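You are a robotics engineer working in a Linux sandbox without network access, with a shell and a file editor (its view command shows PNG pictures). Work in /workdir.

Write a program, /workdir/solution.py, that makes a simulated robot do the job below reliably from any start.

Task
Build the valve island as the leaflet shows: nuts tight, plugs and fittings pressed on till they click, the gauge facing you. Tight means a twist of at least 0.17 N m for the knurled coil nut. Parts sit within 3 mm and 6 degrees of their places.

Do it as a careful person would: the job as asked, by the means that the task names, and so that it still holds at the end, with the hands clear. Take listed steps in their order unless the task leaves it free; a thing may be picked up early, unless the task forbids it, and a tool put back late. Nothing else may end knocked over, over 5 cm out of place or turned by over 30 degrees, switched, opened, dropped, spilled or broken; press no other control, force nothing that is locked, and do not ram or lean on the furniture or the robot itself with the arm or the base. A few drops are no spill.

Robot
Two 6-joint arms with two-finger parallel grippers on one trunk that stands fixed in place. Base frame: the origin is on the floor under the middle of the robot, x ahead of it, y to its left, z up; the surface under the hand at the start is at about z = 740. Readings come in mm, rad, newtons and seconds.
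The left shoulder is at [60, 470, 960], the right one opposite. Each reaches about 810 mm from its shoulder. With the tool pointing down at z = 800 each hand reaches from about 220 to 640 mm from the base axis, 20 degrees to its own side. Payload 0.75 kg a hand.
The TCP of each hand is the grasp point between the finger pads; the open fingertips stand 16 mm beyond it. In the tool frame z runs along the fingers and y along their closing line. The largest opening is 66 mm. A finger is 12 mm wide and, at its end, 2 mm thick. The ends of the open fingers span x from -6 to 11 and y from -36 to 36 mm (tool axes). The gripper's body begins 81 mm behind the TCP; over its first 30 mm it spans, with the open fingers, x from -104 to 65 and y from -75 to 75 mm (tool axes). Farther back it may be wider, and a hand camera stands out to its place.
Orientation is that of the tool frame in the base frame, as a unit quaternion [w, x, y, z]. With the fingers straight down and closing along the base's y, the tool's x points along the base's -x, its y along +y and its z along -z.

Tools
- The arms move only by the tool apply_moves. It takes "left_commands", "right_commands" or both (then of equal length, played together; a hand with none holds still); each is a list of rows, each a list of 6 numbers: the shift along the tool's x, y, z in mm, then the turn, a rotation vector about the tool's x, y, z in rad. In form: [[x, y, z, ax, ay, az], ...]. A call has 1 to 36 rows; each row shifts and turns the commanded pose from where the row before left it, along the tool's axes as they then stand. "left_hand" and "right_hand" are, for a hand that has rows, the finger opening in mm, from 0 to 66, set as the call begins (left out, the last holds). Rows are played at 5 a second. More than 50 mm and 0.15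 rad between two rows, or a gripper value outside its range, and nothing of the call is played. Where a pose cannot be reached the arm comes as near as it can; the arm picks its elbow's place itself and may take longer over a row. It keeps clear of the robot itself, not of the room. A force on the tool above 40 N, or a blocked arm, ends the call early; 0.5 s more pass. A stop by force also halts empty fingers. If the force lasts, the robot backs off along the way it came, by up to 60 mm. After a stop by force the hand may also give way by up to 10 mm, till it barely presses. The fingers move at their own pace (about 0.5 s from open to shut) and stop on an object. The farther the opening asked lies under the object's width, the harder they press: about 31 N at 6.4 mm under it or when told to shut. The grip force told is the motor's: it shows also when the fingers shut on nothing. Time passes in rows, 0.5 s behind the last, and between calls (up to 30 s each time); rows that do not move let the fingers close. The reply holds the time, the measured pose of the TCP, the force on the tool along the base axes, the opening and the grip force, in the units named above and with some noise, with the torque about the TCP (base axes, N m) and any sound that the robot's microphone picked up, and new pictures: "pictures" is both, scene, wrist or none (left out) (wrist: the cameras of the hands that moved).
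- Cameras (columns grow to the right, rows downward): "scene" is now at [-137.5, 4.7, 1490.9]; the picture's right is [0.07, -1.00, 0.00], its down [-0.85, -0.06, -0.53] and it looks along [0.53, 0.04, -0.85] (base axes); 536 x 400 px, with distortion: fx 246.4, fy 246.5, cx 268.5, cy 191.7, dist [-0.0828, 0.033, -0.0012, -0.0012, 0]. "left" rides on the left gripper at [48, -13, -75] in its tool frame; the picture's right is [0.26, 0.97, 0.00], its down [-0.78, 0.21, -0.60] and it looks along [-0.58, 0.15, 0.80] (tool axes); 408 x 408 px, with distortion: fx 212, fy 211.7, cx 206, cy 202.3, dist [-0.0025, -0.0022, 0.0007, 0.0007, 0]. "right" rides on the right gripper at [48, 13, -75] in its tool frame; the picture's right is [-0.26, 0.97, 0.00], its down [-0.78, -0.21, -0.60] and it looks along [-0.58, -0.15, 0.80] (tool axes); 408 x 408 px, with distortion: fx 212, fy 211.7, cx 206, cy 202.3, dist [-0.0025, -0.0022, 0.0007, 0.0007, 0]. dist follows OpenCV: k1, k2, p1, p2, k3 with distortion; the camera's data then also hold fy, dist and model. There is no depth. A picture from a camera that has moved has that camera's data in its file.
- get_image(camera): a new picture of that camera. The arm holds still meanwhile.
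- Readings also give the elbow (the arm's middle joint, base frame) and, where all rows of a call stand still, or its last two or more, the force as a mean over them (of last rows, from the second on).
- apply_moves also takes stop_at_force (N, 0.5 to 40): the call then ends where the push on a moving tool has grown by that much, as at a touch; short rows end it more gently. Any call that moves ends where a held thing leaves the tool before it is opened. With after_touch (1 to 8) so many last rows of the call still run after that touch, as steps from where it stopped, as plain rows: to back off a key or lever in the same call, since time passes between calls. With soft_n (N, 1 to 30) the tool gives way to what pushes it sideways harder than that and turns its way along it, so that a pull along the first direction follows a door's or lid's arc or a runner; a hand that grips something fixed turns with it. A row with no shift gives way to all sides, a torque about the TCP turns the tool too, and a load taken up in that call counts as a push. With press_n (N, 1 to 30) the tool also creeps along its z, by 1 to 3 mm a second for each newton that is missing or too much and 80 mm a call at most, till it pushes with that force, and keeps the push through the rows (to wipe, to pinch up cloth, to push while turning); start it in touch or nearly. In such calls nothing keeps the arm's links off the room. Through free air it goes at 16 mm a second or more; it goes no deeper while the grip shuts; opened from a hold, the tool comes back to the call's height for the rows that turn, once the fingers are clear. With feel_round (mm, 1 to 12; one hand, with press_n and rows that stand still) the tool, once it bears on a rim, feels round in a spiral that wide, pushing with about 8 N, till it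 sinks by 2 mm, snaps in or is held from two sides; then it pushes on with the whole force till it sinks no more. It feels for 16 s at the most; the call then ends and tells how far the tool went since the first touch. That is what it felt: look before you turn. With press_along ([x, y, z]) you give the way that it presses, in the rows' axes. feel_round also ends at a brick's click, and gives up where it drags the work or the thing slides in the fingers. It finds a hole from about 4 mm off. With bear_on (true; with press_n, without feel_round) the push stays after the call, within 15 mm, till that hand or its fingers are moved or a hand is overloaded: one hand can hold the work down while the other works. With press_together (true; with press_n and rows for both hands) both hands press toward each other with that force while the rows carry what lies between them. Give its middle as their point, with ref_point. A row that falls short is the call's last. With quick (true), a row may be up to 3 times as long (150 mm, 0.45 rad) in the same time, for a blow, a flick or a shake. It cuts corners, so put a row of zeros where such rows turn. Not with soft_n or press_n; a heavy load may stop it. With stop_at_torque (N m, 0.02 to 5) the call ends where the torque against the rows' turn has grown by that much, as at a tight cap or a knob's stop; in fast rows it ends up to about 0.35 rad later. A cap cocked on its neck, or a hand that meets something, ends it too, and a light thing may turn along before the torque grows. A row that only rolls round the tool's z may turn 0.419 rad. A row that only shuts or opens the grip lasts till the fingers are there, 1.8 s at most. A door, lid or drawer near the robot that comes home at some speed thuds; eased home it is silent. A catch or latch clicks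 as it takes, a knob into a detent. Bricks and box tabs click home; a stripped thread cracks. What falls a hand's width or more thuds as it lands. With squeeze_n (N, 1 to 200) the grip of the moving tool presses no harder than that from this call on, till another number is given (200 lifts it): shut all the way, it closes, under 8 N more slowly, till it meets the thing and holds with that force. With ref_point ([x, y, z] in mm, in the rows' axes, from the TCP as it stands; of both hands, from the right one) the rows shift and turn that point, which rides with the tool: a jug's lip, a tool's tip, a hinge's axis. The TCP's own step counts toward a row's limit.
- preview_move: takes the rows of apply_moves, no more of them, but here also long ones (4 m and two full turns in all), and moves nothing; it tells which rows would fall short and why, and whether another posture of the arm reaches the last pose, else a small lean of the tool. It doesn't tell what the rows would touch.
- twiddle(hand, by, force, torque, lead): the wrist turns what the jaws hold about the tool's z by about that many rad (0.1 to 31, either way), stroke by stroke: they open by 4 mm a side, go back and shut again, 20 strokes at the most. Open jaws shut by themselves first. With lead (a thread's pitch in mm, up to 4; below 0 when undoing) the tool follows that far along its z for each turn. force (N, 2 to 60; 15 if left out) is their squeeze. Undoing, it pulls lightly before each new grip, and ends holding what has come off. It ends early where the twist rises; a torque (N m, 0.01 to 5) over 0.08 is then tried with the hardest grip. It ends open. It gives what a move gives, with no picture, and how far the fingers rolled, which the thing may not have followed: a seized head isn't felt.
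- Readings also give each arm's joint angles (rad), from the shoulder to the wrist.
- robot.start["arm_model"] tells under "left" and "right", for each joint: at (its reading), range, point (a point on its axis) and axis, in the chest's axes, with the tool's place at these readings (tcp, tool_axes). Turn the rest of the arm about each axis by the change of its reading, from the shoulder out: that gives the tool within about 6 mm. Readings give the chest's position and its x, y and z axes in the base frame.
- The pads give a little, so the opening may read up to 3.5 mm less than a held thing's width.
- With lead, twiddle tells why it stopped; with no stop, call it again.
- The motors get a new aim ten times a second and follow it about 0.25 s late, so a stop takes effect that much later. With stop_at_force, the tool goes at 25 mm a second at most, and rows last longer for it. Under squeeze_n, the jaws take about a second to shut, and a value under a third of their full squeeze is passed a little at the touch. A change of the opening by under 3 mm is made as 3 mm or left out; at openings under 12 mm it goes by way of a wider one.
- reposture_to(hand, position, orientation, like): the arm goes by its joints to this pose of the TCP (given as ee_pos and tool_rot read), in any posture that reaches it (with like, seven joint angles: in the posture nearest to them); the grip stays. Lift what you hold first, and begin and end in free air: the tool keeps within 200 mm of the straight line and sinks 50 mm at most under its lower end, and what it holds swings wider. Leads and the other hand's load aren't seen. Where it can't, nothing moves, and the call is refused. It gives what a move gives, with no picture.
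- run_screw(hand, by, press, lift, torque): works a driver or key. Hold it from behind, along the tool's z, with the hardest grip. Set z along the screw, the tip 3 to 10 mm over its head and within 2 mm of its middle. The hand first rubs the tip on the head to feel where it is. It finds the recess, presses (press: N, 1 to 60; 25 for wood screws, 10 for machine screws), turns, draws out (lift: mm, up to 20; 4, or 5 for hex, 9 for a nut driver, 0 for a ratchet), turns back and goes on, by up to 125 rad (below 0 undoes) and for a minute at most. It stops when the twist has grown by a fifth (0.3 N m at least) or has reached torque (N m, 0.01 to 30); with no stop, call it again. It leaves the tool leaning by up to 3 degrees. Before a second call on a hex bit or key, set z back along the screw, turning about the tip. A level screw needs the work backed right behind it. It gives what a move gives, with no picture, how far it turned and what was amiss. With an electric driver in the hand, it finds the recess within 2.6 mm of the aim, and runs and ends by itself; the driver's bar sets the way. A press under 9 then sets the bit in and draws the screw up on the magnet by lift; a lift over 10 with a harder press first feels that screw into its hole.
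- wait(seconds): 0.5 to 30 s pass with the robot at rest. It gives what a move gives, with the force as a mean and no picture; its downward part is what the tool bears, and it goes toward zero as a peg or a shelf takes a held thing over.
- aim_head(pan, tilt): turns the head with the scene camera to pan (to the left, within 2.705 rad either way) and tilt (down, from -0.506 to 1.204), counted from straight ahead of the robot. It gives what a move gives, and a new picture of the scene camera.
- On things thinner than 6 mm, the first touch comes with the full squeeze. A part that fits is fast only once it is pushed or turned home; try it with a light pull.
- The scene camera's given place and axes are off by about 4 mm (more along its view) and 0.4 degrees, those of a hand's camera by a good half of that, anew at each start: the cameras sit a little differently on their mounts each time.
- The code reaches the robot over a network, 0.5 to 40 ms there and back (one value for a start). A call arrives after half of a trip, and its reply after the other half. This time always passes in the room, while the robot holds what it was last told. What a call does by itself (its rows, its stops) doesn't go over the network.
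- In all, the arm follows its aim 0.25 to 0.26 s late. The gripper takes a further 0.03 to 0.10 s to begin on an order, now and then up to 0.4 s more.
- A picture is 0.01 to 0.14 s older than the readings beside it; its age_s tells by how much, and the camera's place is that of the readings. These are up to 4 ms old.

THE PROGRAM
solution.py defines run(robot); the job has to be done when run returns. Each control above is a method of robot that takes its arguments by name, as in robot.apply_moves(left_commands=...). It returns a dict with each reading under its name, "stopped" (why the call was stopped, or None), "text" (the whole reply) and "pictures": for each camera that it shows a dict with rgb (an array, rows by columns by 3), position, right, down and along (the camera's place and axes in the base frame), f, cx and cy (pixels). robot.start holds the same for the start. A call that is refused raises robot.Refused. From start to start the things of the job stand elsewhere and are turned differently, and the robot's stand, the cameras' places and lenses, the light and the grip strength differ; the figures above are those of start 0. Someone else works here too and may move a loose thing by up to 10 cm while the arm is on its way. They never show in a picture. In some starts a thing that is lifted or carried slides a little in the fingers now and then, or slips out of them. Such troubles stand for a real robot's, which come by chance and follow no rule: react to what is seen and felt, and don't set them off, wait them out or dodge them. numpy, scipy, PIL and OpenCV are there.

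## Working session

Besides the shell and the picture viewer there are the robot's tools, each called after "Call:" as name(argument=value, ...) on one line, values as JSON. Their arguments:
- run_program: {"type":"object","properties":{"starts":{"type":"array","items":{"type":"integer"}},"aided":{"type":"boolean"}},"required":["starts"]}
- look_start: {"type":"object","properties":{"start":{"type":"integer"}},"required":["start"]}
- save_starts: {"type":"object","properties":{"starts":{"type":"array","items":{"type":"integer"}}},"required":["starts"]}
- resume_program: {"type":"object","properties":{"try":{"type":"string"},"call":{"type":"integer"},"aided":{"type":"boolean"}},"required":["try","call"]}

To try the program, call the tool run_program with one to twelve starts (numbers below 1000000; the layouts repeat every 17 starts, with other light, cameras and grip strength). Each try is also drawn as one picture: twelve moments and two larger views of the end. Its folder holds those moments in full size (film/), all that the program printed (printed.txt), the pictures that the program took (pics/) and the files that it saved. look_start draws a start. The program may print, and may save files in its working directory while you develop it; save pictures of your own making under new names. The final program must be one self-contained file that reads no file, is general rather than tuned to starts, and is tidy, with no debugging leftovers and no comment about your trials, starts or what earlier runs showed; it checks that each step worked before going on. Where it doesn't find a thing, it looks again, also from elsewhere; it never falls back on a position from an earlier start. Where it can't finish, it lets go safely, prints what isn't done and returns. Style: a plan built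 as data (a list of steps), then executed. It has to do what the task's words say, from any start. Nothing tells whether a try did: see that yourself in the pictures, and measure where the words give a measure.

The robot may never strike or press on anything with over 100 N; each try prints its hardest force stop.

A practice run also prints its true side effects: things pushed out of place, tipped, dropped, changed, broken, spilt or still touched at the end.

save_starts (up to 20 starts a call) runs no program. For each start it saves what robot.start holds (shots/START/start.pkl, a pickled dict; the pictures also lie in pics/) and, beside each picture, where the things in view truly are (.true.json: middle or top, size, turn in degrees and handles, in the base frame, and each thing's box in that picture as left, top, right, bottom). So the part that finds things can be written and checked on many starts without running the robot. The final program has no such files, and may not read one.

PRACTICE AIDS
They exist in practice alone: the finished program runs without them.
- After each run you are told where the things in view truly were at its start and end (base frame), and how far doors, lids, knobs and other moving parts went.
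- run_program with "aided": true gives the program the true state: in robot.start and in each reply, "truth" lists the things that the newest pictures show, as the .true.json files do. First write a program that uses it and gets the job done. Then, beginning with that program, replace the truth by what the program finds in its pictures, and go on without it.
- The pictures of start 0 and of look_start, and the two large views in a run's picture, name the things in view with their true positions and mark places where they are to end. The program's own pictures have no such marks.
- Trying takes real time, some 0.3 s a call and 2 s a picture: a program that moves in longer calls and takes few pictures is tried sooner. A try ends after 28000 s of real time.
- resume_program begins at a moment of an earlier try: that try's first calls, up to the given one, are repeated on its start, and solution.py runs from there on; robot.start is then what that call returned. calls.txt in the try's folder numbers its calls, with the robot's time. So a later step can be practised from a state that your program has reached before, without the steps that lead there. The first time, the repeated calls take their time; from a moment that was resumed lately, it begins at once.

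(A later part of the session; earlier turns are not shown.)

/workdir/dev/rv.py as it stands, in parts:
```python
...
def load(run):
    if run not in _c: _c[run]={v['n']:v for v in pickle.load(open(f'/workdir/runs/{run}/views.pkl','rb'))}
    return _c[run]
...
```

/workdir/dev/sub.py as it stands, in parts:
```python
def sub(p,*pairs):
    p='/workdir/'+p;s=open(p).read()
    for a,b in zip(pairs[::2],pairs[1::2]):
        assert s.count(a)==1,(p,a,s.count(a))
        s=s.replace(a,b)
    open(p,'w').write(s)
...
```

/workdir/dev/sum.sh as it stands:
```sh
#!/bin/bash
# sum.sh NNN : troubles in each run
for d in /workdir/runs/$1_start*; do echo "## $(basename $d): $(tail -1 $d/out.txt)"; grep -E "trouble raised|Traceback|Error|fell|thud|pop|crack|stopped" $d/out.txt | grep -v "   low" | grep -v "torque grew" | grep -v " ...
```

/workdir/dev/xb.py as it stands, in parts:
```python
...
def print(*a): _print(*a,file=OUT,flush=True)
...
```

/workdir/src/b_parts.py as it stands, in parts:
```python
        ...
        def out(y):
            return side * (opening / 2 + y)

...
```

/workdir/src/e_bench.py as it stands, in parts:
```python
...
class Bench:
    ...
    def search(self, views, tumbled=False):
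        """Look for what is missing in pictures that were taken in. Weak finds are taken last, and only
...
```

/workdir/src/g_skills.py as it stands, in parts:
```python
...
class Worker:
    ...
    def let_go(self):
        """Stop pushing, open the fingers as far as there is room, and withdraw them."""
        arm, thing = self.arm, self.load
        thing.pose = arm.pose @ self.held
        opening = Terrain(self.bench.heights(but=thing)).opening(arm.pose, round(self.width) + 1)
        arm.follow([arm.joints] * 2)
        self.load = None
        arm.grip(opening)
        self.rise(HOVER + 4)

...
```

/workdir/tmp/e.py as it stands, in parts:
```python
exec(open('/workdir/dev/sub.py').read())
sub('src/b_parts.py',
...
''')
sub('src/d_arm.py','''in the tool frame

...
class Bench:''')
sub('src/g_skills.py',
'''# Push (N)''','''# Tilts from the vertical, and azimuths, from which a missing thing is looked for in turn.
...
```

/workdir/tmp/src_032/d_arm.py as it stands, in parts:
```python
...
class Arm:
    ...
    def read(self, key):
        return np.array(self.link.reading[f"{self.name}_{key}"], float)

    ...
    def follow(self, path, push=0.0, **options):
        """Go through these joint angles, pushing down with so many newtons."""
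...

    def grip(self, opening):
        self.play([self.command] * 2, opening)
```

Call:
run_program(starts=[19,20,21,22,23,24,25,26,27,28,29,30])

```text
start 19: the program ran to its end; ended at 1805 s after 1002 calls; force stops 0; side effects: none; picture: runs/032_start19/film.png
truly, at the start (base frame, mm): blue valve middle [419.0, 15.0, 753.0], turned -58.0 degrees; solenoid coil middle [527.0, 276.0, 755.0], turned -90.0 degrees; green valve middle [389.0, 201.0, 753.0], turned -118.0 degrees; solenoid coil middle [605.0, 221.0, 755.0], turned -75.0 degrees; red valve middle [516.0, 142.0, 753.0], turned -86.0 degrees; solenoid coil middle [632.0, 133.0, 755.0], turned -102.0 degrees; knurled coil nut middle [394.0, -216.0, 748.0], turned 88.0 degrees; coil plug middle [486.0, -152.0, 754.0], turned -125.0 degrees; knurled coil nut middle [403.0, -320.0, 748.0], turned 118.0 degrees; coil plug middle [555.0, -302.0, 754.0], turned -80.0 degrees; knurled coil nut middle [475.0, -272.0, 748.0], turned 98.0 degrees; coil plug middle [468.0, -365.0, 754.0], turned -104.0 degrees; bronze silencer middle [612.0, -246.0, 770.0], turned -89.0 degrees; bronze silencer middle [613.0, -316.0, 770.0], turned -89.0 degrees; stem elbow middle [668.0, -252.0, 765.0], turned -89.0 degrees; pressure gauge middle [669.0, -315.0, 778.0], turned -89.0 degrees
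truly, at the end (base frame, mm): blue valve middle [577.0, 2.0, 781.0], turned -89.0 degrees; solenoid coil middle [576.0, -52.0, 809.0], turned -90.0 degrees; green valve middle [577.0, -52.0, 781.0], turned -90.0 degrees; solenoid coil middle [575.0, 3.0, 809.0], turned -88.0 degrees; red valve middle [577.0, -108.0, 781.0], turned -90.0 degrees; solenoid coil middle [575.0, -107.0, 809.0], turned -90.0 degrees; knurled coil nut middle [591.0, -53.0, 832.0], turned -2.0 degrees; coil plug middle [553.0, 2.0, 819.0], turned -92.0 degrees; knurled coil nut middle [591.0, -108.0, 832.0], turned 37.0 degrees; coil plug middle [553.0, -107.0, 819.0], turned -91.0 degrees; knurled coil nut middle [591.0, 2.0, 832.0], turned -162.0 degrees; coil plug middle [553.0, -52.0, 819.0], turned -91.0 degrees; bronze silencer middle [599.0, 53.0, 791.0], turned 120.0 degrees; bronze silencer middle [555.0, 53.0, 791.0], turned -20.0 degrees; stem elbow middle [551.0, -164.0, 786.0], turned -90.0 degrees; pressure gauge middle [603.0, -158.0, 800.0], turned -90.0 degrees
The valve island is built.

start 20: the program ran to its end; ended at 1820 s after 1020 calls; force stops 0; side effects: none; picture: runs/032_start20/film.png
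truly, at the start (base frame, mm): blue valve middle [383.0, 26.0, 753.0], turned -115.0 degrees; solenoid coil middle [689.0, 267.0, 755.0], turned -82.0 degrees; green valve middle [469.0, 277.0, 753.0], turned -51.0 degrees; solenoid coil middle [456.0, 115.0, 755.0], turned -74.0 degrees; red valve middle [406.0, 195.0, 753.0], turned -94.0 degrees; solenoid coil middle [547.0, 165.0, 755.0], turned -100.0 degrees; knurled coil nut middle [484.0, -156.0, 748.0], turned 126.0 degrees; coil plug middle [503.0, -238.0, 754.0], turned -84.0 degrees; knurled coil nut middle [404.0, -192.0, 748.0], turned 69.0 degrees; coil plug middle [568.0, -267.0, 754.0], turned -103.0 degrees; knurled coil nut middle [470.0, -318.0, 748.0], turned 117.0 degrees; coil plug middle [563.0, -358.0, 754.0], turned -55.0 degrees; bronze silencer middle [650.0, -256.0, 770.0], turned -102.0 degrees; bronze silencer middle [635.0, -324.0, 770.0], turned -102.0 degrees; stem elbow middle [703.0, -274.0, 765.0], turned -102.0 degrees; pressure gauge middle [690.0, -336.0, 778.0], turned -102.0 degrees
truly, at the end (base frame, mm): blue valve middle [577.0, 3.0, 781.0], turned -89.0 degrees; solenoid coil middle [576.0, -107.0, 809.0], turned -90.0 degrees; green valve middle [577.0, -52.0, 781.0], turned -90.0 degrees; solenoid coil middle [575.0, 3.0, 809.0], turned -89.0 degrees; red valve middle [577.0, -108.0, 781.0], turned -90.0 degrees; solenoid coil middle [575.0, -52.0, 809.0], turned -90.0 degrees; knurled coil nut middle [591.0, 3.0, 832.0], turned -163.0 degrees; coil plug middle [553.0, -52.0, 819.0], turned -90.0 degrees; knurled coil nut middle [591.0, -53.0, 832.0], turned -23.0 degrees; coil plug middle [552.0, 2.0, 819.0], turned -89.0 degrees; knurled coil nut middle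 [591.0, -108.0, 832.0], turned 38.0 degrees; coil plug middle [553.0, -107.0, 819.0], turned -90.0 degrees; bronze silencer middle [555.0, 52.0, 791.0], turned -58.0 degrees; bronze silencer middle [599.0, 52.0, 791.0], turned -116.0 degrees; stem elbow middle [551.0, -164.0, 786.0], turned -89.0 degrees; pressure gauge middle [603.0, -157.0, 800.0], turned -90.0 degrees
The valve island is built.

start 21: the program ran to its end; ended at 1976 s after 1097 calls; force stops 0; side effects: none; picture: runs/032_start21/film.png
truly, at the start (base frame, mm): blue valve middle [374.0, 10.0, 753.0], turned -128.0 degrees; solenoid coil middle [591.0, 266.0, 755.0], turned -89.0 degrees; green valve middle [503.0, 253.0, 753.0], turned -68.0 degrees; solenoid coil middle [508.0, 173.0, 755.0], turned -102.0 degrees; red valve middle [455.0, 107.0, 753.0], turned -123.0 degrees; solenoid coil middle [623.0, 109.0, 755.0], turned -96.0 degrees; knurled coil nut middle [418.0, -127.0, 748.0], turned 110.0 degrees; coil plug middle [491.0, -116.0, 754.0], turned -75.0 degrees; knurled coil nut middle [331.0, -194.0, 748.0], turned 72.0 degrees; coil plug middle [431.0, -287.0, 754.0], turned -97.0 degrees; knurled coil nut middle [434.0, -229.0, 748.0], turned 86.0 degrees; coil plug middle [469.0, -334.0, 754.0], turned -104.0 degrees; bronze silencer middle [593.0, -284.0, 770.0], turned -76.0 degrees; bronze silencer middle [610.0, -352.0, 770.0], turned -76.0 degrees; stem elbow middle [649.0, -277.0, 765.0], turned -76.0 degrees; pressure gauge middle [664.0, -338.0, 778.0], turned -76.0 degrees
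truly, at the end (base frame, mm): blue valve middle [577.0, 2.0, 781.0], turned -90.0 degrees; solenoid coil middle [575.0, -107.0, 809.0], turned -90.0 degrees; green valve middle [577.0, -53.0, 781.0], turned -90.0 degrees; solenoid coil middle [575.0, -52.0, 809.0], turned -90.0 degrees; red valve middle [577.0, -107.0, 781.0], turned -90.0 degrees; solenoid coil middle [576.0, 3.0, 809.0], turned -90.0 degrees; knurled coil nut middle [591.0, -53.0, 832.0], turned 19.0 degrees; coil plug middle [553.0, 3.0, 819.0], turned -90.0 degrees; knurled coil nut middle [591.0, -108.0, 832.0], turned -30.0 degrees; coil plug middle [553.0, -107.0, 819.0], turned -90.0 degrees; knurled coil nut middle [591.0, 2.0, 832.0], turned -175.0 degrees; coil plug middle [553.0, -52.0, 819.0], turned -90.0 degrees; bronze silencer middle [599.0, 53.0, 791.0], turned -93.0 degrees; bronze silencer middle [555.0, 52.0, 791.0], turned 0.0 degrees; stem elbow middle [551.0, -164.0, 786.0], turned -90.0 degrees; pressure gauge middle [603.0, -157.0, 800.0], turned -90.0 degrees
The valve island is built.

start 22: the program ran to its end; ended at 1962 s after 1067 calls; force stops 0; side effects: none; picture: runs/032_start22/film.png
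truly, at the start (base frame, mm): blue valve middle [459.0, 33.0, 753.0], turned -69.0 degrees; solenoid coil middle [490.0, 156.0, 755.0], turned -94.0 degrees; green valve middle [428.0, 271.0, 753.0], turned -73.0 degrees; solenoid coil middle [573.0, 197.0, 755.0], turned -98.0 degrees; red valve middle [383.0, 186.0, 753.0], turned -59.0 degrees; solenoid coil middle [656.0, 133.0, 755.0], turned -61.0 degrees; knurled coil nut middle [376.0, -116.0, 748.0], turned 70.0 degrees; coil plug middle [475.0, -119.0, 754.0], turned -102.0 degrees; knurled coil nut middle [482.0, -242.0, 748.0], turned 77.0 degrees; coil plug middle [401.0, -268.0, 754.0], turned -91.0 degrees; knurled coil nut middle [433.0, -349.0, 748.0], turned 109.0 degrees; coil plug middle [491.0, -350.0, 754.0], turned -71.0 degrees; bronze silencer middle [656.0, -246.0, 770.0], turned -124.0 degrees; bronze silencer middle [617.0, -304.0, 770.0], turned -124.0 degrees; stem elbow middle [699.0, -283.0, 765.0], turned -124.0 degrees; pressure gauge middle [663.0, -336.0, 778.0], turned -124.0 degrees
truly, at the end (base frame, mm): blue valve middle [577.0, 3.0, 781.0], turned -89.0 degrees; solenoid coil middle [576.0, 3.0, 809.0], turned -89.0 degrees; green valve middle [577.0, -52.0, 781.0], turned -90.0 degrees; solenoid coil middle [576.0, -52.0, 809.0], turned -89.0 degrees; red valve middle [577.0, -107.0, 781.0], turned -90.0 degrees; solenoid coil middle [575.0, -107.0, 809.0], turned -90.0 degrees; knurled coil nut middle [591.0, -52.0, 832.0], turned -32.0 degrees; coil plug middle [554.0, 3.0, 819.0], turned -92.0 degrees; knurled coil nut middle [591.0, 3.0, 832.0], turned 165.0 degrees; coil plug middle [553.0, -53.0, 819.0], turned -91.0 degrees; knurled coil nut middle [591.0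, -107.0, 832.0], turned -143.0 degrees; coil plug middle [553.0, -107.0, 819.0], turned -91.0 degrees; bronze silencer middle [555.0, 53.0, 791.0], turned -149.0 degrees; bronze silencer middle [599.0, 53.0, 791.0], turned -112.0 degrees; stem elbow middle [551.0, -164.0, 786.0], turned -89.0 degrees; pressure gauge middle [603.0, -157.0, 800.0], turned -90.0 degrees
The valve island is built.

start 23: the program ran to its end; ended at 2412 s after 1309 calls; force stops 0; side effects: none; picture: runs/032_start23/film.png
truly, at the start (base frame, mm): blue valve middle [449.0, 54.0, 753.0], turned -120.0 degrees; solenoid coil middle [624.0, 271.0, 755.0], turned -61.0 degrees; green valve middle [476.0, 256.0, 753.0], turned -106.0 degrees; solenoid coil middle [639.0, 197.0, 755.0], turned -111.0 degrees; red valve middle [371.0, 165.0, 753.0], turned -118.0 degrees; solenoid coil middle [667.0, 98.0, 755.0], turned -85.0 degrees; knurled coil nut middle [415.0, -222.0, 748.0], turned 95.0 degrees; coil plug middle [488.0, -228.0, 754.0], turned -116.0 degrees; knurled coil nut middle [452.0, -284.0, 748.0], turned 94.0 degrees; coil plug middle [511.0, -303.0, 754.0], turned -57.0 degrees; knurled coil nut middle [372.0, -282.0, 748.0], turned 127.0 degrees; coil plug middle [440.0, -370.0, 754.0], turned -84.0 degrees; bronze silencer middle [587.0, -273.0, 770.0], turned -91.0 degrees; bronze silencer middle [586.0, -343.0, 770.0], turned -91.0 degrees; stem elbow middle [643.0, -281.0, 765.0], turned -91.0 degrees; pressure gauge middle [642.0, -344.0, 778.0], turned -91.0 degrees
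truly, at the end (base frame, mm): blue valve middle [577.0, 3.0, 781.0], turned -90.0 degrees; solenoid coil middle [576.0, 3.0, 809.0], turned -90.0 degrees; green valve middle [577.0, -52.0, 781.0], turned -90.0 degrees; solenoid coil middle [576.0, -52.0, 809.0], turned -90.0 degrees; red valve middle [577.0, -107.0, 781.0], turned -90.0 degrees; solenoid coil middle [575.0, -107.0, 809.0], turned -90.0 degrees; knurled coil nut middle [591.0, 3.0, 832.0], turned 23.0 degrees; coil plug middle [554.0, 3.0, 819.0], turned -90.0 degrees; knurled coil nut middle [591.0, -52.0, 832.0], turned 13.0 degrees; coil plug middle [553.0, -52.0, 819.0], turned -90.0 degrees; knurled coil nut middle [591.0, -107.0, 832.0], turned 75.0 degrees; coil plug middle [553.0, -107.0, 819.0], turned -91.0 degrees; bronze silencer middle [555.0, 53.0, 791.0], turned -150.0 degrees; bronze silencer middle [599.0, 53.0, 791.0], turned -99.0 degrees; stem elbow middle [551.0, -164.0, 786.0], turned -90.0 degrees; pressure gauge middle [603.0, -157.0, 800.0], turned -90.0 degrees
The valve island is built.

start 24: the program ran to its end; ended at 2029 s after 1081 calls; force stops 0; side effects: none; picture: runs/032_start24/film.png
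truly, at the start (base frame, mm): blue valve middle [430.0, 25.0, 753.0], turned -83.0 degrees; solenoid coil middle [628.0, 265.0, 755.0], turned -72.0 degrees; green valve middle [382.0, 176.0, 753.0], turned -85.0 degrees; solenoid coil middle [612.0, 192.0, 755.0], turned -94.0 degrees; red valve middle [500.0, 217.0, 753.0], turned -96.0 degrees; solenoid coil middle [488.0, 115.0, 755.0], turned -70.0 degrees; knurled coil nut middle [480.0, -104.0, 748.0], turned 77.0 degrees; coil plug middle [488.0, -199.0, 754.0], turned -86.0 degrees; knurled coil nut middle [342.0, -260.0, 748.0], turned 102.0 degrees; coil plug middle [522.0, -252.0, 754.0], turned -100.0 degrees; knurled coil nut middle [381.0, -308.0, 748.0], turned 81.0 degrees; coil plug middle [465.0, -291.0, 754.0], turned -67.0 degrees; bronze silencer middle [607.0, -261.0, 770.0], turned -85.0 degrees; bronze silencer middle [614.0, -331.0, 770.0], turned -85.0 degrees; stem elbow middle [664.0, -263.0, 765.0], turned -85.0 degrees; pressure gauge middle [669.0, -326.0, 778.0], turned -85.0 degrees
truly, at the end (base frame, mm): blue valve middle [577.0, 3.0, 781.0], turned -90.0 degrees; solenoid coil middle [576.0, -107.0, 809.0], turned -90.0 degrees; green valve middle [577.0, -53.0, 781.0], turned -90.0 degrees; solenoid coil middle [576.0, -52.0, 809.0], turned -90.0 degrees; red valve middle [577.0, -108.0, 781.0], turned -90.0 degrees; solenoid coil middle [576.0, 3.0, 809.0], turned -90.0 degrees; knurled coil nut middle [591.0, 2.0, 832.0], turned 146.0 degrees; coil plug middle [554.0, 3.0, 819.0], turned -90.0 degrees; knurled coil nut middle [591.0, -108.0, 832.0], turned 1.0 degrees; coil plug middle [553.0, -52.0, 819.0], turned -91.0 degrees; knurled coil nut middle [591.0,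 -53.0, 832.0], turned -170.0 degrees; coil plug middle [553.0, -107.0, 819.0], turned -91.0 degrees; bronze silencer middle [599.0, 52.0, 791.0], turned -113.0 degrees; bronze silencer middle [555.0, 53.0, 791.0], turned -9.0 degrees; stem elbow middle [551.0, -164.0, 786.0], turned -89.0 degrees; pressure gauge middle [603.0, -157.0, 800.0], turned -90.0 degrees
The valve island is built.

start 25: the program ran to its end; ended at 1827 s after 999 calls; force stops 0; side effects: none; picture: runs/032_start25/film.png
truly, at the start (base frame, mm): blue valve middle [364.0, 35.0, 753.0], turned -54.0 degrees; solenoid coil middle [555.0, 278.0, 755.0], turned -76.0 degrees; green valve middle [358.0, 142.0, 753.0], turned -111.0 degrees; solenoid coil middle [487.0, 212.0, 755.0], turned -120.0 degrees; red valve middle [465.0, 85.0, 753.0], turned -68.0 degrees; solenoid coil middle [613.0, 147.0, 755.0], turned -77.0 degrees; knurled coil nut middle [352.0, -140.0, 748.0], turned 128.0 degrees; coil plug middle [459.0, -149.0, 754.0], turned -116.0 degrees; knurled coil nut middle [469.0, -246.0, 748.0], turned 64.0 degrees; coil plug middle [451.0, -319.0, 754.0], turned -93.0 degrees; knurled coil nut middle [352.0, -349.0, 748.0], turned 92.0 degrees; coil plug middle [419.0, -249.0, 754.0], turned -69.0 degrees; bronze silencer middle [594.0, -273.0, 770.0], turned -65.0 degrees; bronze silencer middle [623.0, -336.0, 770.0], turned -65.0 degrees; stem elbow middle [647.0, -255.0, 765.0], turned -65.0 degrees; pressure gauge middle [674.0, -313.0, 778.0], turned -65.0 degrees
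truly, at the end (base frame, mm): blue valve middle [577.0, 2.0, 781.0], turned -89.0 degrees; solenoid coil middle [575.0, -107.0, 809.0], turned -90.0 degrees; green valve middle [577.0, -52.0, 781.0], turned -90.0 degrees; solenoid coil middle [576.0, -53.0, 809.0], turned -90.0 degrees; red valve middle [577.0, -108.0, 781.0], turned -90.0 degrees; solenoid coil middle [576.0, 2.0, 809.0], turned -90.0 degrees; knurled coil nut middle [591.0, -52.0, 832.0], turned 28.0 degrees; coil plug middle [554.0, 2.0, 819.0], turned -90.0 degrees; knurled coil nut middle [591.0, 3.0, 832.0], turned -3.0 degrees; coil plug middle [553.0, -53.0, 819.0], turned -90.0 degrees; knurled coil nut middle [591.0, -107.0, 832.0], turned -158.0 degrees; coil plug middle [553.0, -107.0, 819.0], turned -90.0 degrees; bronze silencer middle [599.0, 53.0, 791.0], turned -113.0 degrees; bronze silencer middle [555.0, 53.0, 791.0], turned 10.0 degrees; stem elbow middle [551.0, -164.0, 786.0], turned -90.0 degrees; pressure gauge middle [603.0, -157.0, 800.0], turned -90.0 degrees
The valve island is built.

start 26: the program ran to its end; ended at 1936 s after 1090 calls; force stops 0; side effects: none; picture: runs/032_start26/film.png
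truly, at the start (base frame, mm): blue valve middle [503.0, 100.0, 753.0], turned -129.0 degrees; solenoid coil middle [578.0, 281.0, 755.0], turned -88.0 degrees; green valve middle [449.0, 271.0, 753.0], turned -99.0 degrees; solenoid coil middle [595.0, 210.0, 755.0], turned -98.0 degrees; red valve middle [398.0, 83.0, 753.0], turned -100.0 degrees; solenoid coil middle [597.0, 143.0, 755.0], turned -87.0 degrees; knurled coil nut middle [369.0, -194.0, 748.0], turned 90.0 degrees; coil plug middle [426.0, -196.0, 754.0], turned -111.0 degrees; knurled coil nut middle [424.0, -276.0, 748.0], turned 99.0 degrees; coil plug middle [502.0, -287.0, 754.0], turned -98.0 degrees; knurled coil nut middle [415.0, -334.0, 748.0], turned 92.0 degrees; coil plug middle [549.0, -338.0, 754.0], turned -78.0 degrees; bronze silencer middle [626.0, -265.0, 770.0], turned -99.0 degrees; bronze silencer middle [615.0, -334.0, 770.0], turned -99.0 degrees; stem elbow middle [680.0, -280.0, 765.0], turned -99.0 degrees; pressure gauge middle [670.0, -343.0, 778.0], turned -99.0 degrees
truly, at the end (base frame, mm): blue valve middle [577.0, 3.0, 781.0], turned -90.0 degrees; solenoid coil middle [575.0, -52.0, 809.0], turned -90.0 degrees; green valve middle [577.0, -53.0, 781.0], turned -90.0 degrees; solenoid coil middle [576.0, -107.0, 809.0], turned -90.0 degrees; red valve middle [577.0, -107.0, 781.0], turned -90.0 degrees; solenoid coil middle [575.0, 3.0, 809.0], turned -88.0 degrees; knurled coil nut middle [591.0, -52.0, 832.0], turned -27.0 degrees; coil plug middle [553.0, 2.0, 819.0], turned -89.0 degrees; knurled coil nut middle [591.0, 2.0, 832.0], turned 19.0 degrees; coil plug middle [553.0, -52.0, 819.0], turned -90.0 degrees; knurled coil nut middle [591.0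, -108.0, 832.0], turned -1.0 degrees; coil plug middle [553.0, -107.0, 819.0], turned -91.0 degrees; bronze silencer middle [555.0, 52.0, 791.0], turned -49.0 degrees; bronze silencer middle [599.0, 53.0, 791.0], turned -110.0 degrees; stem elbow middle [551.0, -164.0, 786.0], turned -90.0 degrees; pressure gauge middle [603.0, -157.0, 800.0], turned -90.0 degrees
The valve island is built.

start 27: the program ran to its end; ended at 2044 s after 1119 calls; force stops 0; side effects: none; picture: runs/032_start27/film.png
truly, at the start (base frame, mm): blue valve middle [480.0, 66.0, 753.0], turned -90.0 degrees; solenoid coil middle [647.0, 250.0, 755.0], turned -115.0 degrees; green valve middle [443.0, 274.0, 753.0], turned -81.0 degrees; solenoid coil middle [636.0, 185.0, 755.0], turned -73.0 degrees; red valve middle [382.0, 144.0, 753.0], turned -73.0 degrees; solenoid coil middle [533.0, 135.0, 755.0], turned -111.0 degrees; knurled coil nut middle [457.0, -147.0, 748.0], turned 101.0 degrees; coil plug middle [517.0, -222.0, 754.0], turned -60.0 degrees; knurled coil nut middle [375.0, -177.0, 748.0], turned 85.0 degrees; coil plug middle [437.0, -264.0, 754.0], turned -68.0 degrees; knurled coil nut middle [385.0, -301.0, 748.0], turned 106.0 degrees; coil plug middle [461.0, -321.0, 754.0], turned -95.0 degrees; bronze silencer middle [606.0, -263.0, 770.0], turned -60.0 degrees; bronze silencer middle [640.0, -324.0, 770.0], turned -60.0 degrees; stem elbow middle [658.0, -242.0, 765.0], turned -60.0 degrees; pressure gauge middle [689.0, -296.0, 778.0], turned -60.0 degrees
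truly, at the end (base frame, mm): blue valve middle [577.0, 3.0, 781.0], turned -89.0 degrees; solenoid coil middle [575.0, -107.0, 809.0], turned -91.0 degrees; green valve middle [577.0, -52.0, 781.0], turned -89.0 degrees; solenoid coil middle [576.0, -53.0, 809.0], turned -90.0 degrees; red valve middle [577.0, -107.0, 781.0], turned -90.0 degrees; solenoid coil middle [576.0, 3.0, 809.0], turned -89.0 degrees; knurled coil nut middle [591.0, -52.0, 832.0], turned 21.0 degrees; coil plug middle [553.0, -53.0, 819.0], turned -91.0 degrees; knurled coil nut middle [591.0, 3.0, 832.0], turned 164.0 degrees; coil plug middle [553.0, -107.0, 819.0], turned -91.0 degrees; knurled coil nut middle [591.0, -107.0, 832.0], turned 15.0 degrees; coil plug middle [553.0, 3.0, 819.0], turned -90.0 degrees; bronze silencer middle [599.0, 53.0, 791.0], turned 140.0 degrees; bronze silencer middle [555.0, 53.0, 791.0], turned 10.0 degrees; stem elbow middle [551.0, -164.0, 786.0], turned -90.0 degrees; pressure gauge middle [603.0, -157.0, 800.0], turned -90.0 degrees
The valve island is built.

start 28: the program ran to its end; ended at 1864 s after 1044 calls; force stops 0; side effects: none; picture: runs/032_start28/film.png
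truly, at the start (base frame, mm): blue valve middle [377.0, 0.0, 753.0], turned -126.0 degrees; solenoid coil middle [626.0, 259.0, 755.0], turned -74.0 degrees; green valve middle [388.0, 159.0, 753.0], turned -90.0 degrees; solenoid coil middle [675.0, 186.0, 755.0], turned -82.0 degrees; red valve middle [508.0, 243.0, 753.0], turned -78.0 degrees; solenoid coil middle [536.0, 123.0, 755.0], turned -64.0 degrees; knurled coil nut middle [368.0, -164.0, 748.0], turned 51.0 degrees; coil plug middle [468.0, -203.0, 754.0], turned -73.0 degrees; knurled coil nut middle [385.0, -288.0, 748.0], turned 60.0 degrees; coil plug middle [516.0, -300.0, 754.0], turned -116.0 degrees; knurled coil nut middle [446.0, -373.0, 748.0], turned 94.0 degrees; coil plug middle [489.0, -246.0, 754.0], turned -88.0 degrees; bronze silencer middle [592.0, -262.0, 770.0], turned -70.0 degrees; bronze silencer middle [617.0, -328.0, 770.0], turned -70.0 degrees; stem elbow middle [647.0, -249.0, 765.0], turned -70.0 degrees; pressure gauge middle [669.0, -308.0, 778.0], turned -70.0 degrees
truly, at the end (base frame, mm): blue valve middle [577.0, 3.0, 781.0], turned -90.0 degrees; solenoid coil middle [575.0, -52.0, 809.0], turned -91.0 degrees; green valve middle [577.0, -53.0, 781.0], turned -90.0 degrees; solenoid coil middle [575.0, -107.0, 809.0], turned -90.0 degrees; red valve middle [577.0, -107.0, 781.0], turned -90.0 degrees; solenoid coil middle [575.0, 2.0, 809.0], turned -90.0 degrees; knurled coil nut middle [591.0, 2.0, 832.0], turned -38.0 degrees; coil plug middle [553.0, -52.0, 819.0], turned -90.0 degrees; knurled coil nut middle [591.0, -108.0, 832.0], turned -38.0 degrees; coil plug middle [553.0, 2.0, 819.0], turned -90.0 degrees; knurled coil nut middle [591.0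, -52.0, 832.0], turned -148.0 degrees; coil plug middle [553.0, -107.0, 819.0], turned -91.0 degrees; bronze silencer middle [599.0, 53.0, 791.0], turned 133.0 degrees; bronze silencer middle [555.0, 53.0, 791.0], turned 1.0 degrees; stem elbow middle [551.0, -164.0, 786.0], turned -89.0 degrees; pressure gauge middle [603.0, -157.0, 800.0], turned -90.0 degrees
The valve island is built.

start 29: the program ran to its end; ended at 2005 s after 1102 calls; force stops 0; side effects: none; picture: runs/032_start29/film.png
truly, at the start (base frame, mm): blue valve middle [427.0, 125.0, 753.0], turned -123.0 degrees; solenoid coil middle [588.0, 290.0, 755.0], turned -103.0 degrees; green valve middle [408.0, 252.0, 753.0], turned -122.0 degrees; solenoid coil middle [516.0, 143.0, 755.0], turned -97.0 degrees; red valve middle [503.0, 202.0, 753.0], turned -116.0 degrees; solenoid coil middle [595.0, 133.0, 755.0], turned -90.0 degrees; knurled coil nut middle [443.0, -188.0, 748.0], turned 67.0 degrees; coil plug middle [431.0, -108.0, 754.0], turned -82.0 degrees; knurled coil nut middle [386.0, -254.0, 748.0], turned 102.0 degrees; coil plug middle [517.0, -274.0, 754.0], turned -116.0 degrees; knurled coil nut middle [445.0, -281.0, 748.0], turned 88.0 degrees; coil plug middle [482.0, -355.0, 754.0], turned -89.0 degrees; bronze silencer middle [629.0, -264.0, 770.0], turned -99.0 degrees; bronze silencer middle [618.0, -333.0, 770.0], turned -99.0 degrees; stem elbow middle [683.0, -279.0, 765.0], turned -99.0 degrees; pressure gauge middle [674.0, -341.0, 778.0], turned -99.0 degrees
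truly, at the end (base frame, mm): blue valve middle [577.0, 3.0, 781.0], turned -89.0 degrees; solenoid coil middle [576.0, -52.0, 809.0], turned -89.0 degrees; green valve middle [577.0, -52.0, 781.0], turned -90.0 degrees; solenoid coil middle [576.0, 3.0, 809.0], turned -89.0 degrees; red valve middle [577.0, -107.0, 781.0], turned -90.0 degrees; solenoid coil middle [576.0, -107.0, 809.0], turned -90.0 degrees; knurled coil nut middle [591.0, 3.0, 832.0], turned 157.0 degrees; coil plug middle [553.0, -52.0, 819.0], turned -90.0 degrees; knurled coil nut middle [591.0, -107.0, 832.0], turned -171.0 degrees; coil plug middle [553.0, 2.0, 819.0], turned -90.0 degrees; knurled coil nut middle [591.0, -52.0, 832.0], turned -177.0 degrees; coil plug middle [553.0, -107.0, 819.0], turned -90.0 degrees; bronze silencer middle [555.0, 53.0, 791.0], turned -149.0 degrees; bronze silencer middle [599.0, 53.0, 791.0], turned -114.0 degrees; stem elbow middle [551.0, -164.0, 786.0], turned -89.0 degrees; pressure gauge middle [603.0, -157.0, 800.0], turned -90.0 degrees
The valve island is built.

start 30: the program ran to its end; ended at 1952 s after 1064 calls; force stops 0; side effects: none; picture: runs/032_start30/film.png
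truly, at the start (base frame, mm): blue valve middle [410.0, 76.0, 753.0], turned -89.0 degrees; solenoid coil middle [669.0, 291.0, 755.0], turned -95.0 degrees; green valve middle [460.0, 136.0, 753.0], turned -96.0 degrees; solenoid coil middle [587.0, 206.0, 755.0], turned -94.0 degrees; red valve middle [496.0, 228.0, 753.0], turned -120.0 degrees; solenoid coil middle [586.0, 149.0, 755.0], turned -113.0 degrees; knurled coil nut middle [364.0, -157.0, 748.0], turned 99.0 degrees; coil plug middle [467.0, -198.0, 754.0], turned -72.0 degrees; knurled coil nut middle [436.0, -256.0, 748.0], turned 68.0 degrees; coil plug middle [460.0, -322.0, 754.0], turned -52.0 degrees; knurled coil nut middle [404.0, -369.0, 748.0], turned 92.0 degrees; coil plug middle [527.0, -266.0, 754.0], turned -112.0 degrees; bronze silencer middle [618.0, -276.0, 770.0], turned -80.0 degrees; bronze silencer middle [631.0, -344.0, 770.0], turned -80.0 degrees; stem elbow middle [675.0, -272.0, 765.0], turned -80.0 degrees; pressure gauge middle [686.0, -335.0, 778.0], turned -80.0 degrees
truly, at the end (base frame, mm): blue valve middle [577.0, 2.0, 781.0], turned -89.0 degrees; solenoid coil middle [576.0, -107.0, 809.0], turned -90.0 degrees; green valve middle [577.0, -53.0, 781.0], turned -90.0 degrees; solenoid coil middle [576.0, 2.0, 809.0], turned -90.0 degrees; red valve middle [577.0, -107.0, 781.0], turned -91.0 degrees; solenoid coil middle [576.0, -52.0, 809.0], turned -90.0 degrees; knurled coil nut middle [591.0, 3.0, 832.0], turned 9.0 degrees; coil plug middle [553.0, -52.0, 819.0], turned -91.0 degrees; knurled coil nut middle [591.0, -52.0, 832.0], turned -10.0 degrees; coil plug middle [553.0, -107.0, 819.0], turned -91.0 degrees; knurled coil nut middle [591.0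, -107.0, 832.0], turned -168.0 degrees; coil plug middle [553.0, 2.0, 819.0], turned -90.0 degrees; bronze silencer middle [599.0, 52.0, 791.0], turned 130.0 degrees; bronze silencer middle [555.0, 53.0, 791.0], turned -10.0 degrees; stem elbow middle [551.0, -164.0, 786.0], turned -90.0 degrees; pressure gauge middle [603.0, -158.0, 800.0], turned -90.0 degrees
The valve island is built.
```

```bash
cd /workdir; dev/sum.sh 032; ls runs/032_start19; cat runs/032_start19/printed.txt | head; grep -c . runs/032_start19/calls.txt
```

```text
## 032_start19: [1002 p132 t1804 c64] END
[799 p98 t1502 c48]   >> apply_moves None ['heard: pop']
## 032_start20: [1020 p134 t1820 c64] END
[514 p70 t911 c33]   trouble raised: the fingers have missed the blue nut
[813 p99 t1502 c46]   >> apply_moves None ['heard: pop']
## 032_start21: [1097 p140 t1976 c71] END
[348 p55 t562 c28]   >> apply_moves stopped in row 8 (right hand): the held thing left the tool; the commanded pose is now the measured one ['stopped 
[348 p55 t562 c28] TROUBLE the right arm was stopped in row 8 (right hand): the held thing left the tool; the commanded pose is now the measured one
## 032_start22: [1067 p133 t1962 c62] END
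## 032_start23: [1309 p186 t2412 c209] END
[98 p19 t164 c19]   trouble raised: the green valve is not where it was
[292 p50 t468 c32]   >> apply_moves stopped in row 9 (left hand): the held thing left the tool; the commanded pose is now the measured one ['stopped i
[292 p50 t468 c32] TROUBLE the left arm was stopped in row 9 (left hand): the held thing left the tool; the commanded pose is now the measured one
[780 p100 t1400 c55]   >> apply_moves stopped in row 8 (right hand): the held thing left the tool; the commanded pose is now the measured one ['stoppe
[780 p100 t1400 c55] TROUBLE the right arm was stopped in row 8 (right hand): the held thing left the tool; the commanded pose is now the measured one
[1139 p153 t2049 c81]   >> apply_moves stopped in row 6 (right hand): the held thing left the tool; the commanded pose is now the measured one ['stopp
[1139 p153 t2049 c81] TROUBLE the right arm was stopped in row 6 (right hand): the held thing left the tool; the commanded pose is now the measured on
## 032_start24: [1081 p156 t2029 c79] END
[101 p19 t170 c17]   >> apply_moves stopped in row 12 (left hand): the held thing left the tool; the commanded pose is now the measured one ['stopped 
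[101 p19 t170 c17] TROUBLE the left arm was stopped in row 12 (left hand): the held thing left the tool; the commanded pose is now the measured one
[206 p37 t343 c30]   trouble raised: the red valve is not where it was
[448 p76 t745 c44]   >> reposture_to stopped (right hand): the held thing left the tool; the commanded pose is now the measured one ['stopped (right h
[448 p76 t745 c44] TROUBLE the right arm was stopped (right hand): the held thing left the tool; the commanded pose is now the measured one
## 032_start25: [999 p129 t1828 c61] END
## 032_start26: [1090 p144 t1936 c80] END
[361 p59 t571 c36]   trouble raised: the coil is not where it was
[571 p80 t990 c48]   trouble raised: the fingers have missed the blue nut
## 032_start27: [1119 p140 t2044 c73] END
[183 p31 t309 c28]   trouble raised: the red valve is not where it was
[861 p99 t1635 c54]   >> apply_moves stopped in row 13 (right hand): the held thing left the tool; the commanded pose is now the measured one ['stoppe
[861 p99 t1635 c54] TROUBLE the right arm was stopped in row 13 (right hand): the held thing left the tool; the commanded pose is now the measured one
## 032_start28: [1044 p133 t1864 c66] END
## 032_start29: [1102 p148 t2005 c70] END
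## 032_start30: [1064 p140 t1952 c71] END
[98 p19 t164 c19]   trouble raised: the green valve is not where it was
calls.txt
film
film.png
log.pkl
out.txt
pics
printed.txt
solution.py
state_fit_blue_coil.pkl
state_fit_blue_nut.pkl
state_fit_blue_plug.pkl
state_fit_blue_valve.pkl
state_fit_front_left_silencer.pkl
state_fit_front_right_elbow.pkl
state_fit_green_coil.pkl
state_fit_green_nut.pkl
state_fit_green_plug.pkl
state_fit_green_valve.pkl
state_fit_rear_left_silencer.pkl
state_fit_rear_right_gauge.pkl
state_fit_red_coil.pkl
state_fit_red_nut.pkl
state_fit_red_plug.pkl
state_fit_red_valve.pkl
state_tighten_blue_nut.pkl
state_tighten_green_nut.pkl
state_tighten_red_nut.pkl
views.pkl
The valve island is built.
1002
```

View /workdir/runs/032_start23/film.png

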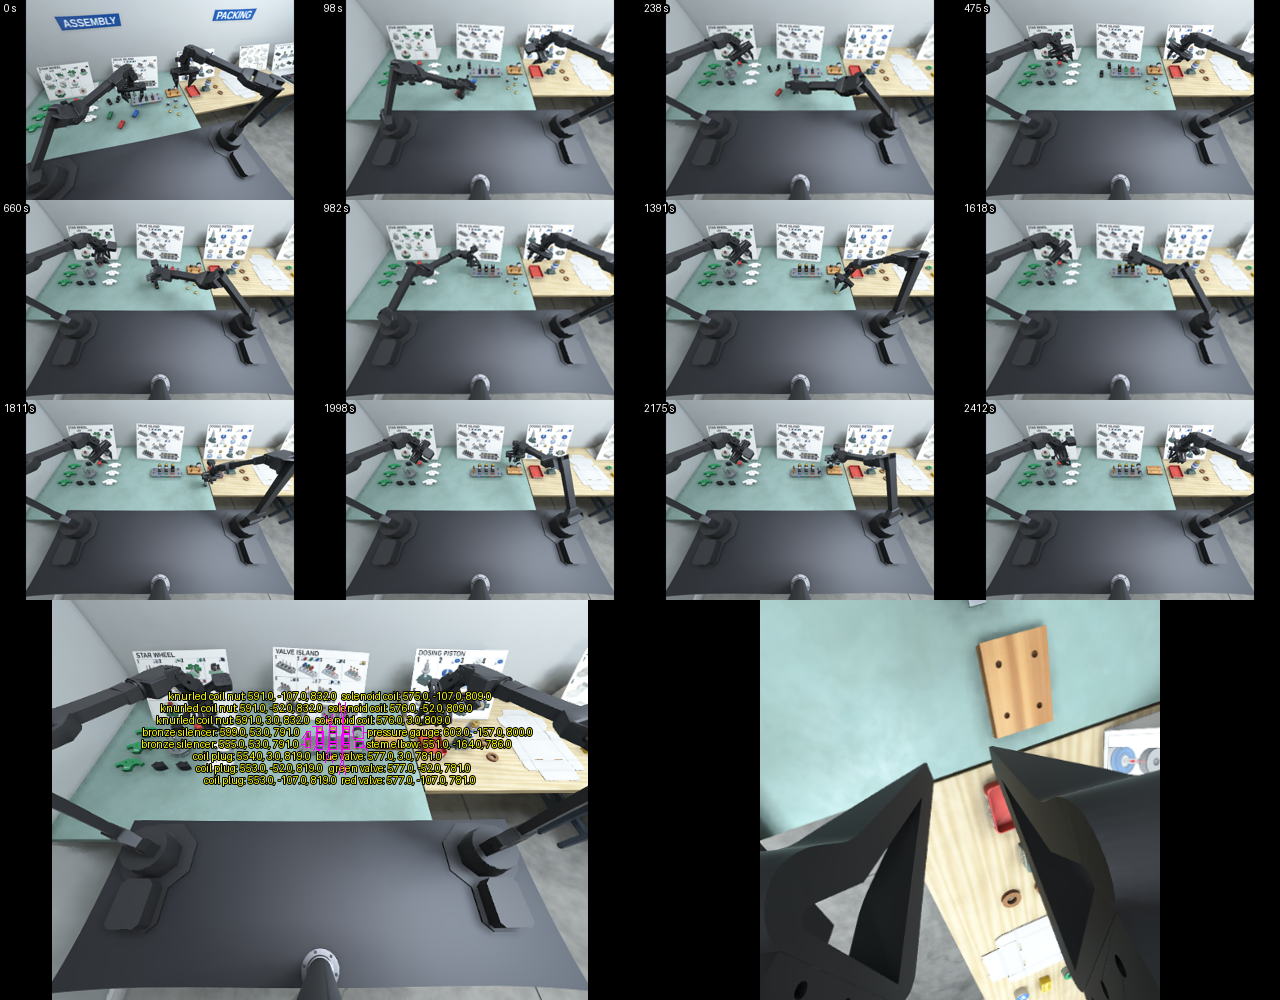

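```bash
cd /workdir && grep -B9 -A12 "heard: pop" runs/032_start19/out.txt | cut -c1-170; echo; grep -B6 -A9 "heard: pop" runs/032_start20/out.txt | cut -c1-170; grep -c "heard: pop" runs/02[5-9]*/out.txt | grep -v ":0"
```

```text
[790 p97 t1486 c47]   register False 0.69 802 [ 0.   -0.06  0.12  0.04  0.23  0.14]
[791 p97 t1487 c47]    low [0.39 1.75 9.65] [0.44 0.01] 0 0 [-0.6 -3.1  2.1] 21.0 []
[792 p97 t1489 c47]    low [-0.89 -0.24  2.04] [ 0.29 -0.69] 0 0 [-12.1 -14.8   3.7] 21.0 []
[793 p97 t1492 c47]    low [-0.73 -0.04  1.2 ] [ 0.29 -0.69] 1 8 [4.9 7.  3.4] 21.0 []
[794 p97 t1494 c47]    low [-0.44 -0.02  0.93] [ 0.29 -0.69] 2 11 [-8.3 -9.4 15.1] 21.0 []
[797 p98 t1498 c48]   hold 0.61 87 [-0.21 -0.28 -0.33  0.14 -0.79  1.55]
[797 p98 t1498 c48]    low [-0.28  0.03  1.06] [ 0.29 -0.69] 3 14 [-8.  -8.2 18.5] 21.0 []
[798 p98 t1501 c48]   >> apply_moves None ['heard: snap']
[798 p98 t1501 c48]    low [-0.63 -0.39  0.16] [ 0.29 -0.69] 4 17 [ 0.8  1.3 11.9] 21.0 ['heard: snap']
[799 p98 t1502 c48]   >> apply_moves None ['heard: pop']
[800 p98 t1503 c48]   >> apply_moves None ['heard: snap']
[801 p98 t1505 c48] lost plug
[802 p98 t1506 c48]   settle [-0.1  0.1  0.9]
[803 p99 t1506 c48]   register False 0.73 820 [ 0.38  0.56 -0.58 -0.26 -0.09 -0.39]
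[803 p99 t1506 c48]   inspect blue plug 0.82 165 [-0.56 -0.5   0.43  0.47 -1.25 -0.39]
[803 p99 t1506 c48] ===== fit green plug
[803 p99 t1506 c48] STEP fit green plug 0
[803 p99 t1506 c48] take plug right 3.3 [ 478.4  -364.01  739.8 ] [ 0.  0. 17.] True
[807 p100 t1512 c48]   match plug 0.9 (array([ 479.79, -365.13,  738.99]), -14, 0)
[811 p101 t1517 c49]   miss [-0.12 -0.1   0.06]
[812 p101 t1518 c49]   shut 21.0 30.8
[817 p102 t1525 c49]   hold 0.76 117 [-0.09  0.14 -0.19 -0.17  0.37 -0.19]

[807 p98 t1492 c46]    low [-0.52 -0.84  0.52] [0.87 0.15] 0 2 [ -6.6 -10.8   2.1] 20.8 []
[808 p98 t1494 c46]    low [-0.64 -0.54  0.29] [0.87 0.15] 1 8 [6.9 8.4 3.2] 20.8 []
[809 p98 t1497 c46]    low [-0.11 -0.39 -0.  ] [0.87 0.15] 2 11 [-8.8 -9.1 13.4] 20.8 []
[811 p98 t1501 c46]   settle [-0.4 -0.3 -0.8]
[812 p99 t1501 c46]   hold 0.85 93 [ 0.08  0.09 -0.34 -0.21 -1.02  0.03]
[812 p99 t1501 c46]    low [-0.79 -0.93 -0.73] [0.87 0.15] 3 14 [ -9.7 -10.   17.9] 20.8 ['heard: snap']
[813 p99 t1502 c46]   >> apply_moves None ['heard: pop']
[814 p99 t1503 c46]   >> apply_moves None ['heard: snap']
[815 p99 t1504 c46] lost plug
[816 p99 t1506 c46]   settle [-0.3  0.1  0.7]
[817 p100 t1506 c46]   register False 0.91 682 [-0.37  0.44 -0.17 -0.03 -0.22  0.11]
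[817 p100 t1506 c46]   inspect blue plug 0.98 108 [-1.03 -0.75 -0.35 -0.12 -0.17  0.86]
[817 p100 t1506 c46] ===== fit green plug
[817 p100 t1506 c46] STEP fit green plug 0
[817 p100 t1506 c46] take plug right 2.9 [ 514.51 -242.78  739.46] [ 0.  0. 17.] True
[822 p101 t1516 c47]   match plug 0.93 (array([ 514.99, -243.06,  738.81]), 7, 0)
```

```bash
cd /workdir && python - <<'E'
import re,glob,collections
for pat in ('02[5-9]','032'):
    C=collections.defaultdict(list)
    for f in sorted(glob.glob(f'runs/{pat}_start*/out.txt')):
        step=None;done=False
        for l in open(f):
            if '=====' in l: step=l.split('===== ')[1].strip();done=False
            m=re.search(r'low \[(.*?)\] \[.*?\] (\d+) (\d+) \[(.*?)\].*snap',l)
            if m and not done: C[step].append(int(m[3]));done=True
            if 'heard: pop' in l and 'low' not in l: C[step].append('POP')
    print(pat)
    for k,v in C.items(): print('  ',k,v)
E
python - <<'E'
import pickle,numpy as np
np.set_printoptions(precision=2,suppress=True,linewidth=200)
for r,a,b in (('032_start19',793,803),('032_start20',808,817),('032_start22',0,0)):
    L=pickle.load(open(f'/workdir/runs/{r}/log.pkl','rb'))
    for i in range(a,b):
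        t,k,rep=L[i];print(i+1,t,rep.get('t'),rep.get('right_ee_pos'),rep.get('right_ft_force'),rep.get('right_moment'),rep.get('right_gripper_width'),[l for l in rep.get('text','').splitlines() if 'heard' in l], np.sum(k.get('right_commands',[[0]*6]),0))
E
```

```text
02[5-9]
   fit blue plug [17, 17, 14, 14, 14, 14, 17, 14, 14, 14, 14, 14, 14, 14, 14, 17, 17, 14, 17, 14]
   fit green plug [14, 14, 14, 14, 14, 14, 14, 14, 14, 14, 14, 14, 14, 14, 14, 14, 14, 14, 14, 14]
   fit red plug [14, 14, 14, 14, 14, 14, 14, 14, 14, 14, 14, 14, 14, 14, 14, 14, 14, 14, 14, 14]
   fit rear left silencer [11, 11, 14, 11, 14, 11, 11, 11, 11, 11, 11, 11, 11, 11, 14, 11, 11, 11, 11, 11]
   fit front left silencer [14, 11, 14, 11, 11, 11, 14, 14, 14, 11, 14, 11, 11, 11, 11, 14, 11, 8, 11, 11]
   fit front right elbow [17, 17, 17, 23, 20, 20, 23, 23, 17, 14, 20, 20, 14, 20, 20, 20, 17, 20, 14, 20]
   fit rear right gauge [14, 14, 14, 14, 14, 11, 14, 14, 14, 14, 14, 14, 11, 14, 14, 11, 14, 11, 14]
032
   fit blue plug [17, 'POP', 14, 'POP', 14, 17, 11, 14, 11, 14, 14, 14, 14, 14]
   fit green plug [14, 14, 14, 14, 14, 14, 14, 14, 14, 14, 14, 11]
   fit red plug [14, 14, 14, 14, 14, 14, 14, 14, 14, 14, 14, 14]
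   fit rear left silencer [11, 11, 11, 11, 11, 11, 11, 11, 14, 14, 11, 11]
   fit front left silencer [11, 11, 11, 8, 14, 14, 11, 11, 14, 11, 11, 11]
   fit front right elbow [14, 17, 14, 17, 17, 20, 20, 14, 17, 14, 14, 14]
   fit rear right gauge [14, 11, 14, 14, 14, 14, 14, 14, 14, 11, 11, 14]
794 apply_moves 1494.5 [547.3, 11.3, 835.6] [-8.3, -9.4, 15.1] [0.03, 0.04, 0.01] 21.0 [] [17.18 -7.79 13.91  0.03  0.02 -0.02]
795 apply_moves 1497.0 [547.4, 11.6, 835.4] [-8.8, -8.9, 18.5] [0.0, 0.1, 0.1] 21.0 [] [ 8.97  0.13  1.74  0.    0.01 -0.01]
796 wait 1498.0 [547.4, 11.6, 835.4] [-8.0, -8.2, 18.5] [0.01, 0.13, 0.08] 21.0 [] [0 0 0 0 0 0]
797 get_image None None None None None [] [0 0 0 0 0 0]
798 apply_moves 1500.9 [547.8, 11.1, 834.6] [0.8, 1.3, 11.9] [-0.1, -0.01, -0.02] 21.0 ['heard: snap'] [-6.81 -1.37 -6.37 -0.01  0.01 -0.01]
799 apply_moves 1502.1 [547.3, 11.0, 834.8] [1.2, 0.2, -3.9] [0.15, -0.15, 0.1] 21.0 ['heard: pop'] [-36.93   8.83 -22.7   -0.03  -0.06   0.02]
800 apply_moves 1503.2 [547.1, 10.4, 835.3] [2.5, 1.6, -1.7] [0.04, 0.02, 0.07] 31.0 ['heard: snap'] [0. 0. 0. 0. 0. 0.]
801 apply_moves 1504.7 [546.3, 10.1, 876.3] [0.0, -0.1, -4.4] [0.05, -0.06, 0.02] 31.0 [] [-38.01  -1.12 -28.37  -0.    -0.01   0.  ]
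802 wait 1505.7 [546.2, 10.2, 877.2] [0.6, 0.6, -4.3] [0.07, -0.12, 0.05] 31.0 [] [0 0 0 0 0 0]
803 get_image None None None None None [] [0 0 0 0 0 0]
809 apply_moves 1497.0 [543.8, 7.6, 828.9] [-8.8, -9.1, 13.4] [-0.02, -0.17, -0.02] 20.8 [] [-17.07   8.45  16.72  -0.03  -0.03  -0.02]
810 apply_moves 1499.6 [544.0, 7.5, 828.7] [-9.8, -9.4, 18.4] [0.07, -0.06, -0.06] 20.8 [] [-8.14 -0.58  1.81 -0.   -0.01 -0.01]
811 wait 1500.6 [543.6, 7.2, 827.9] [-9.7, -10.0, 17.9] [0.0, 0.13, -0.06] 20.8 ['heard: snap'] [0 0 0 0 0 0]
812 get_image None None None None None [] [0 0 0 0 0 0]
813 apply_moves 1501.8 [543.1, 6.9, 828.3] [3.1, 5.1, -2.9] [0.08, -0.11, 0.03] 20.8 ['heard: pop'] [ 40.21  -9.5  -32.44   0.04   0.06   0.02]
814 apply_moves 1502.9 [542.7, 5.3, 826.1] [10.0, 13.3, -4.9] [-0.09, 0.11, -0.07] 30.8 ['heard: snap'] [0. 0. 0. 0. 0. 0.]
815 apply_moves 1504.5 [541.6, 4.7, 867.6] [-0.1, 0.7, -5.1] [0.07, -0.1, -0.01] 30.8 [] [ 32.73  -0.62 -30.91   0.     0.01   0.  ]
816 wait 1505.5 [541.3, 4.8, 868.3] [1.0, -0.1, -3.7] [0.06, -0.08, 0.03] 30.8 [] [0 0 0 0 0 0]
817 get_image None None None None None [] [0 0 0 0 0 0]
```

```bash
cd /workdir && python - <<'E'
exec(open('dev/sub.py').read())
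sub('src/d_arm.py','''    def grip(self, opening):
''','''    def relax(self):
        """Stop pushing, and stay."""
        self.aim, self.bearing = self.joints, np.zeros(6)
        self.follow([self.aim] * 2)

    def grip(self, opening):
''')
sub('src/g_skills.py','''        arm.follow([arm.joints] * 2)
        self.load = None''','''        arm.relax()
        self.load = None''')
E
python dev/build.py dev/inj.py SEED=3 && tail -3 solution.py
```

```text
Worker.carry_out=_carried2
ONLY='';SEED=0
SEED='3'
```

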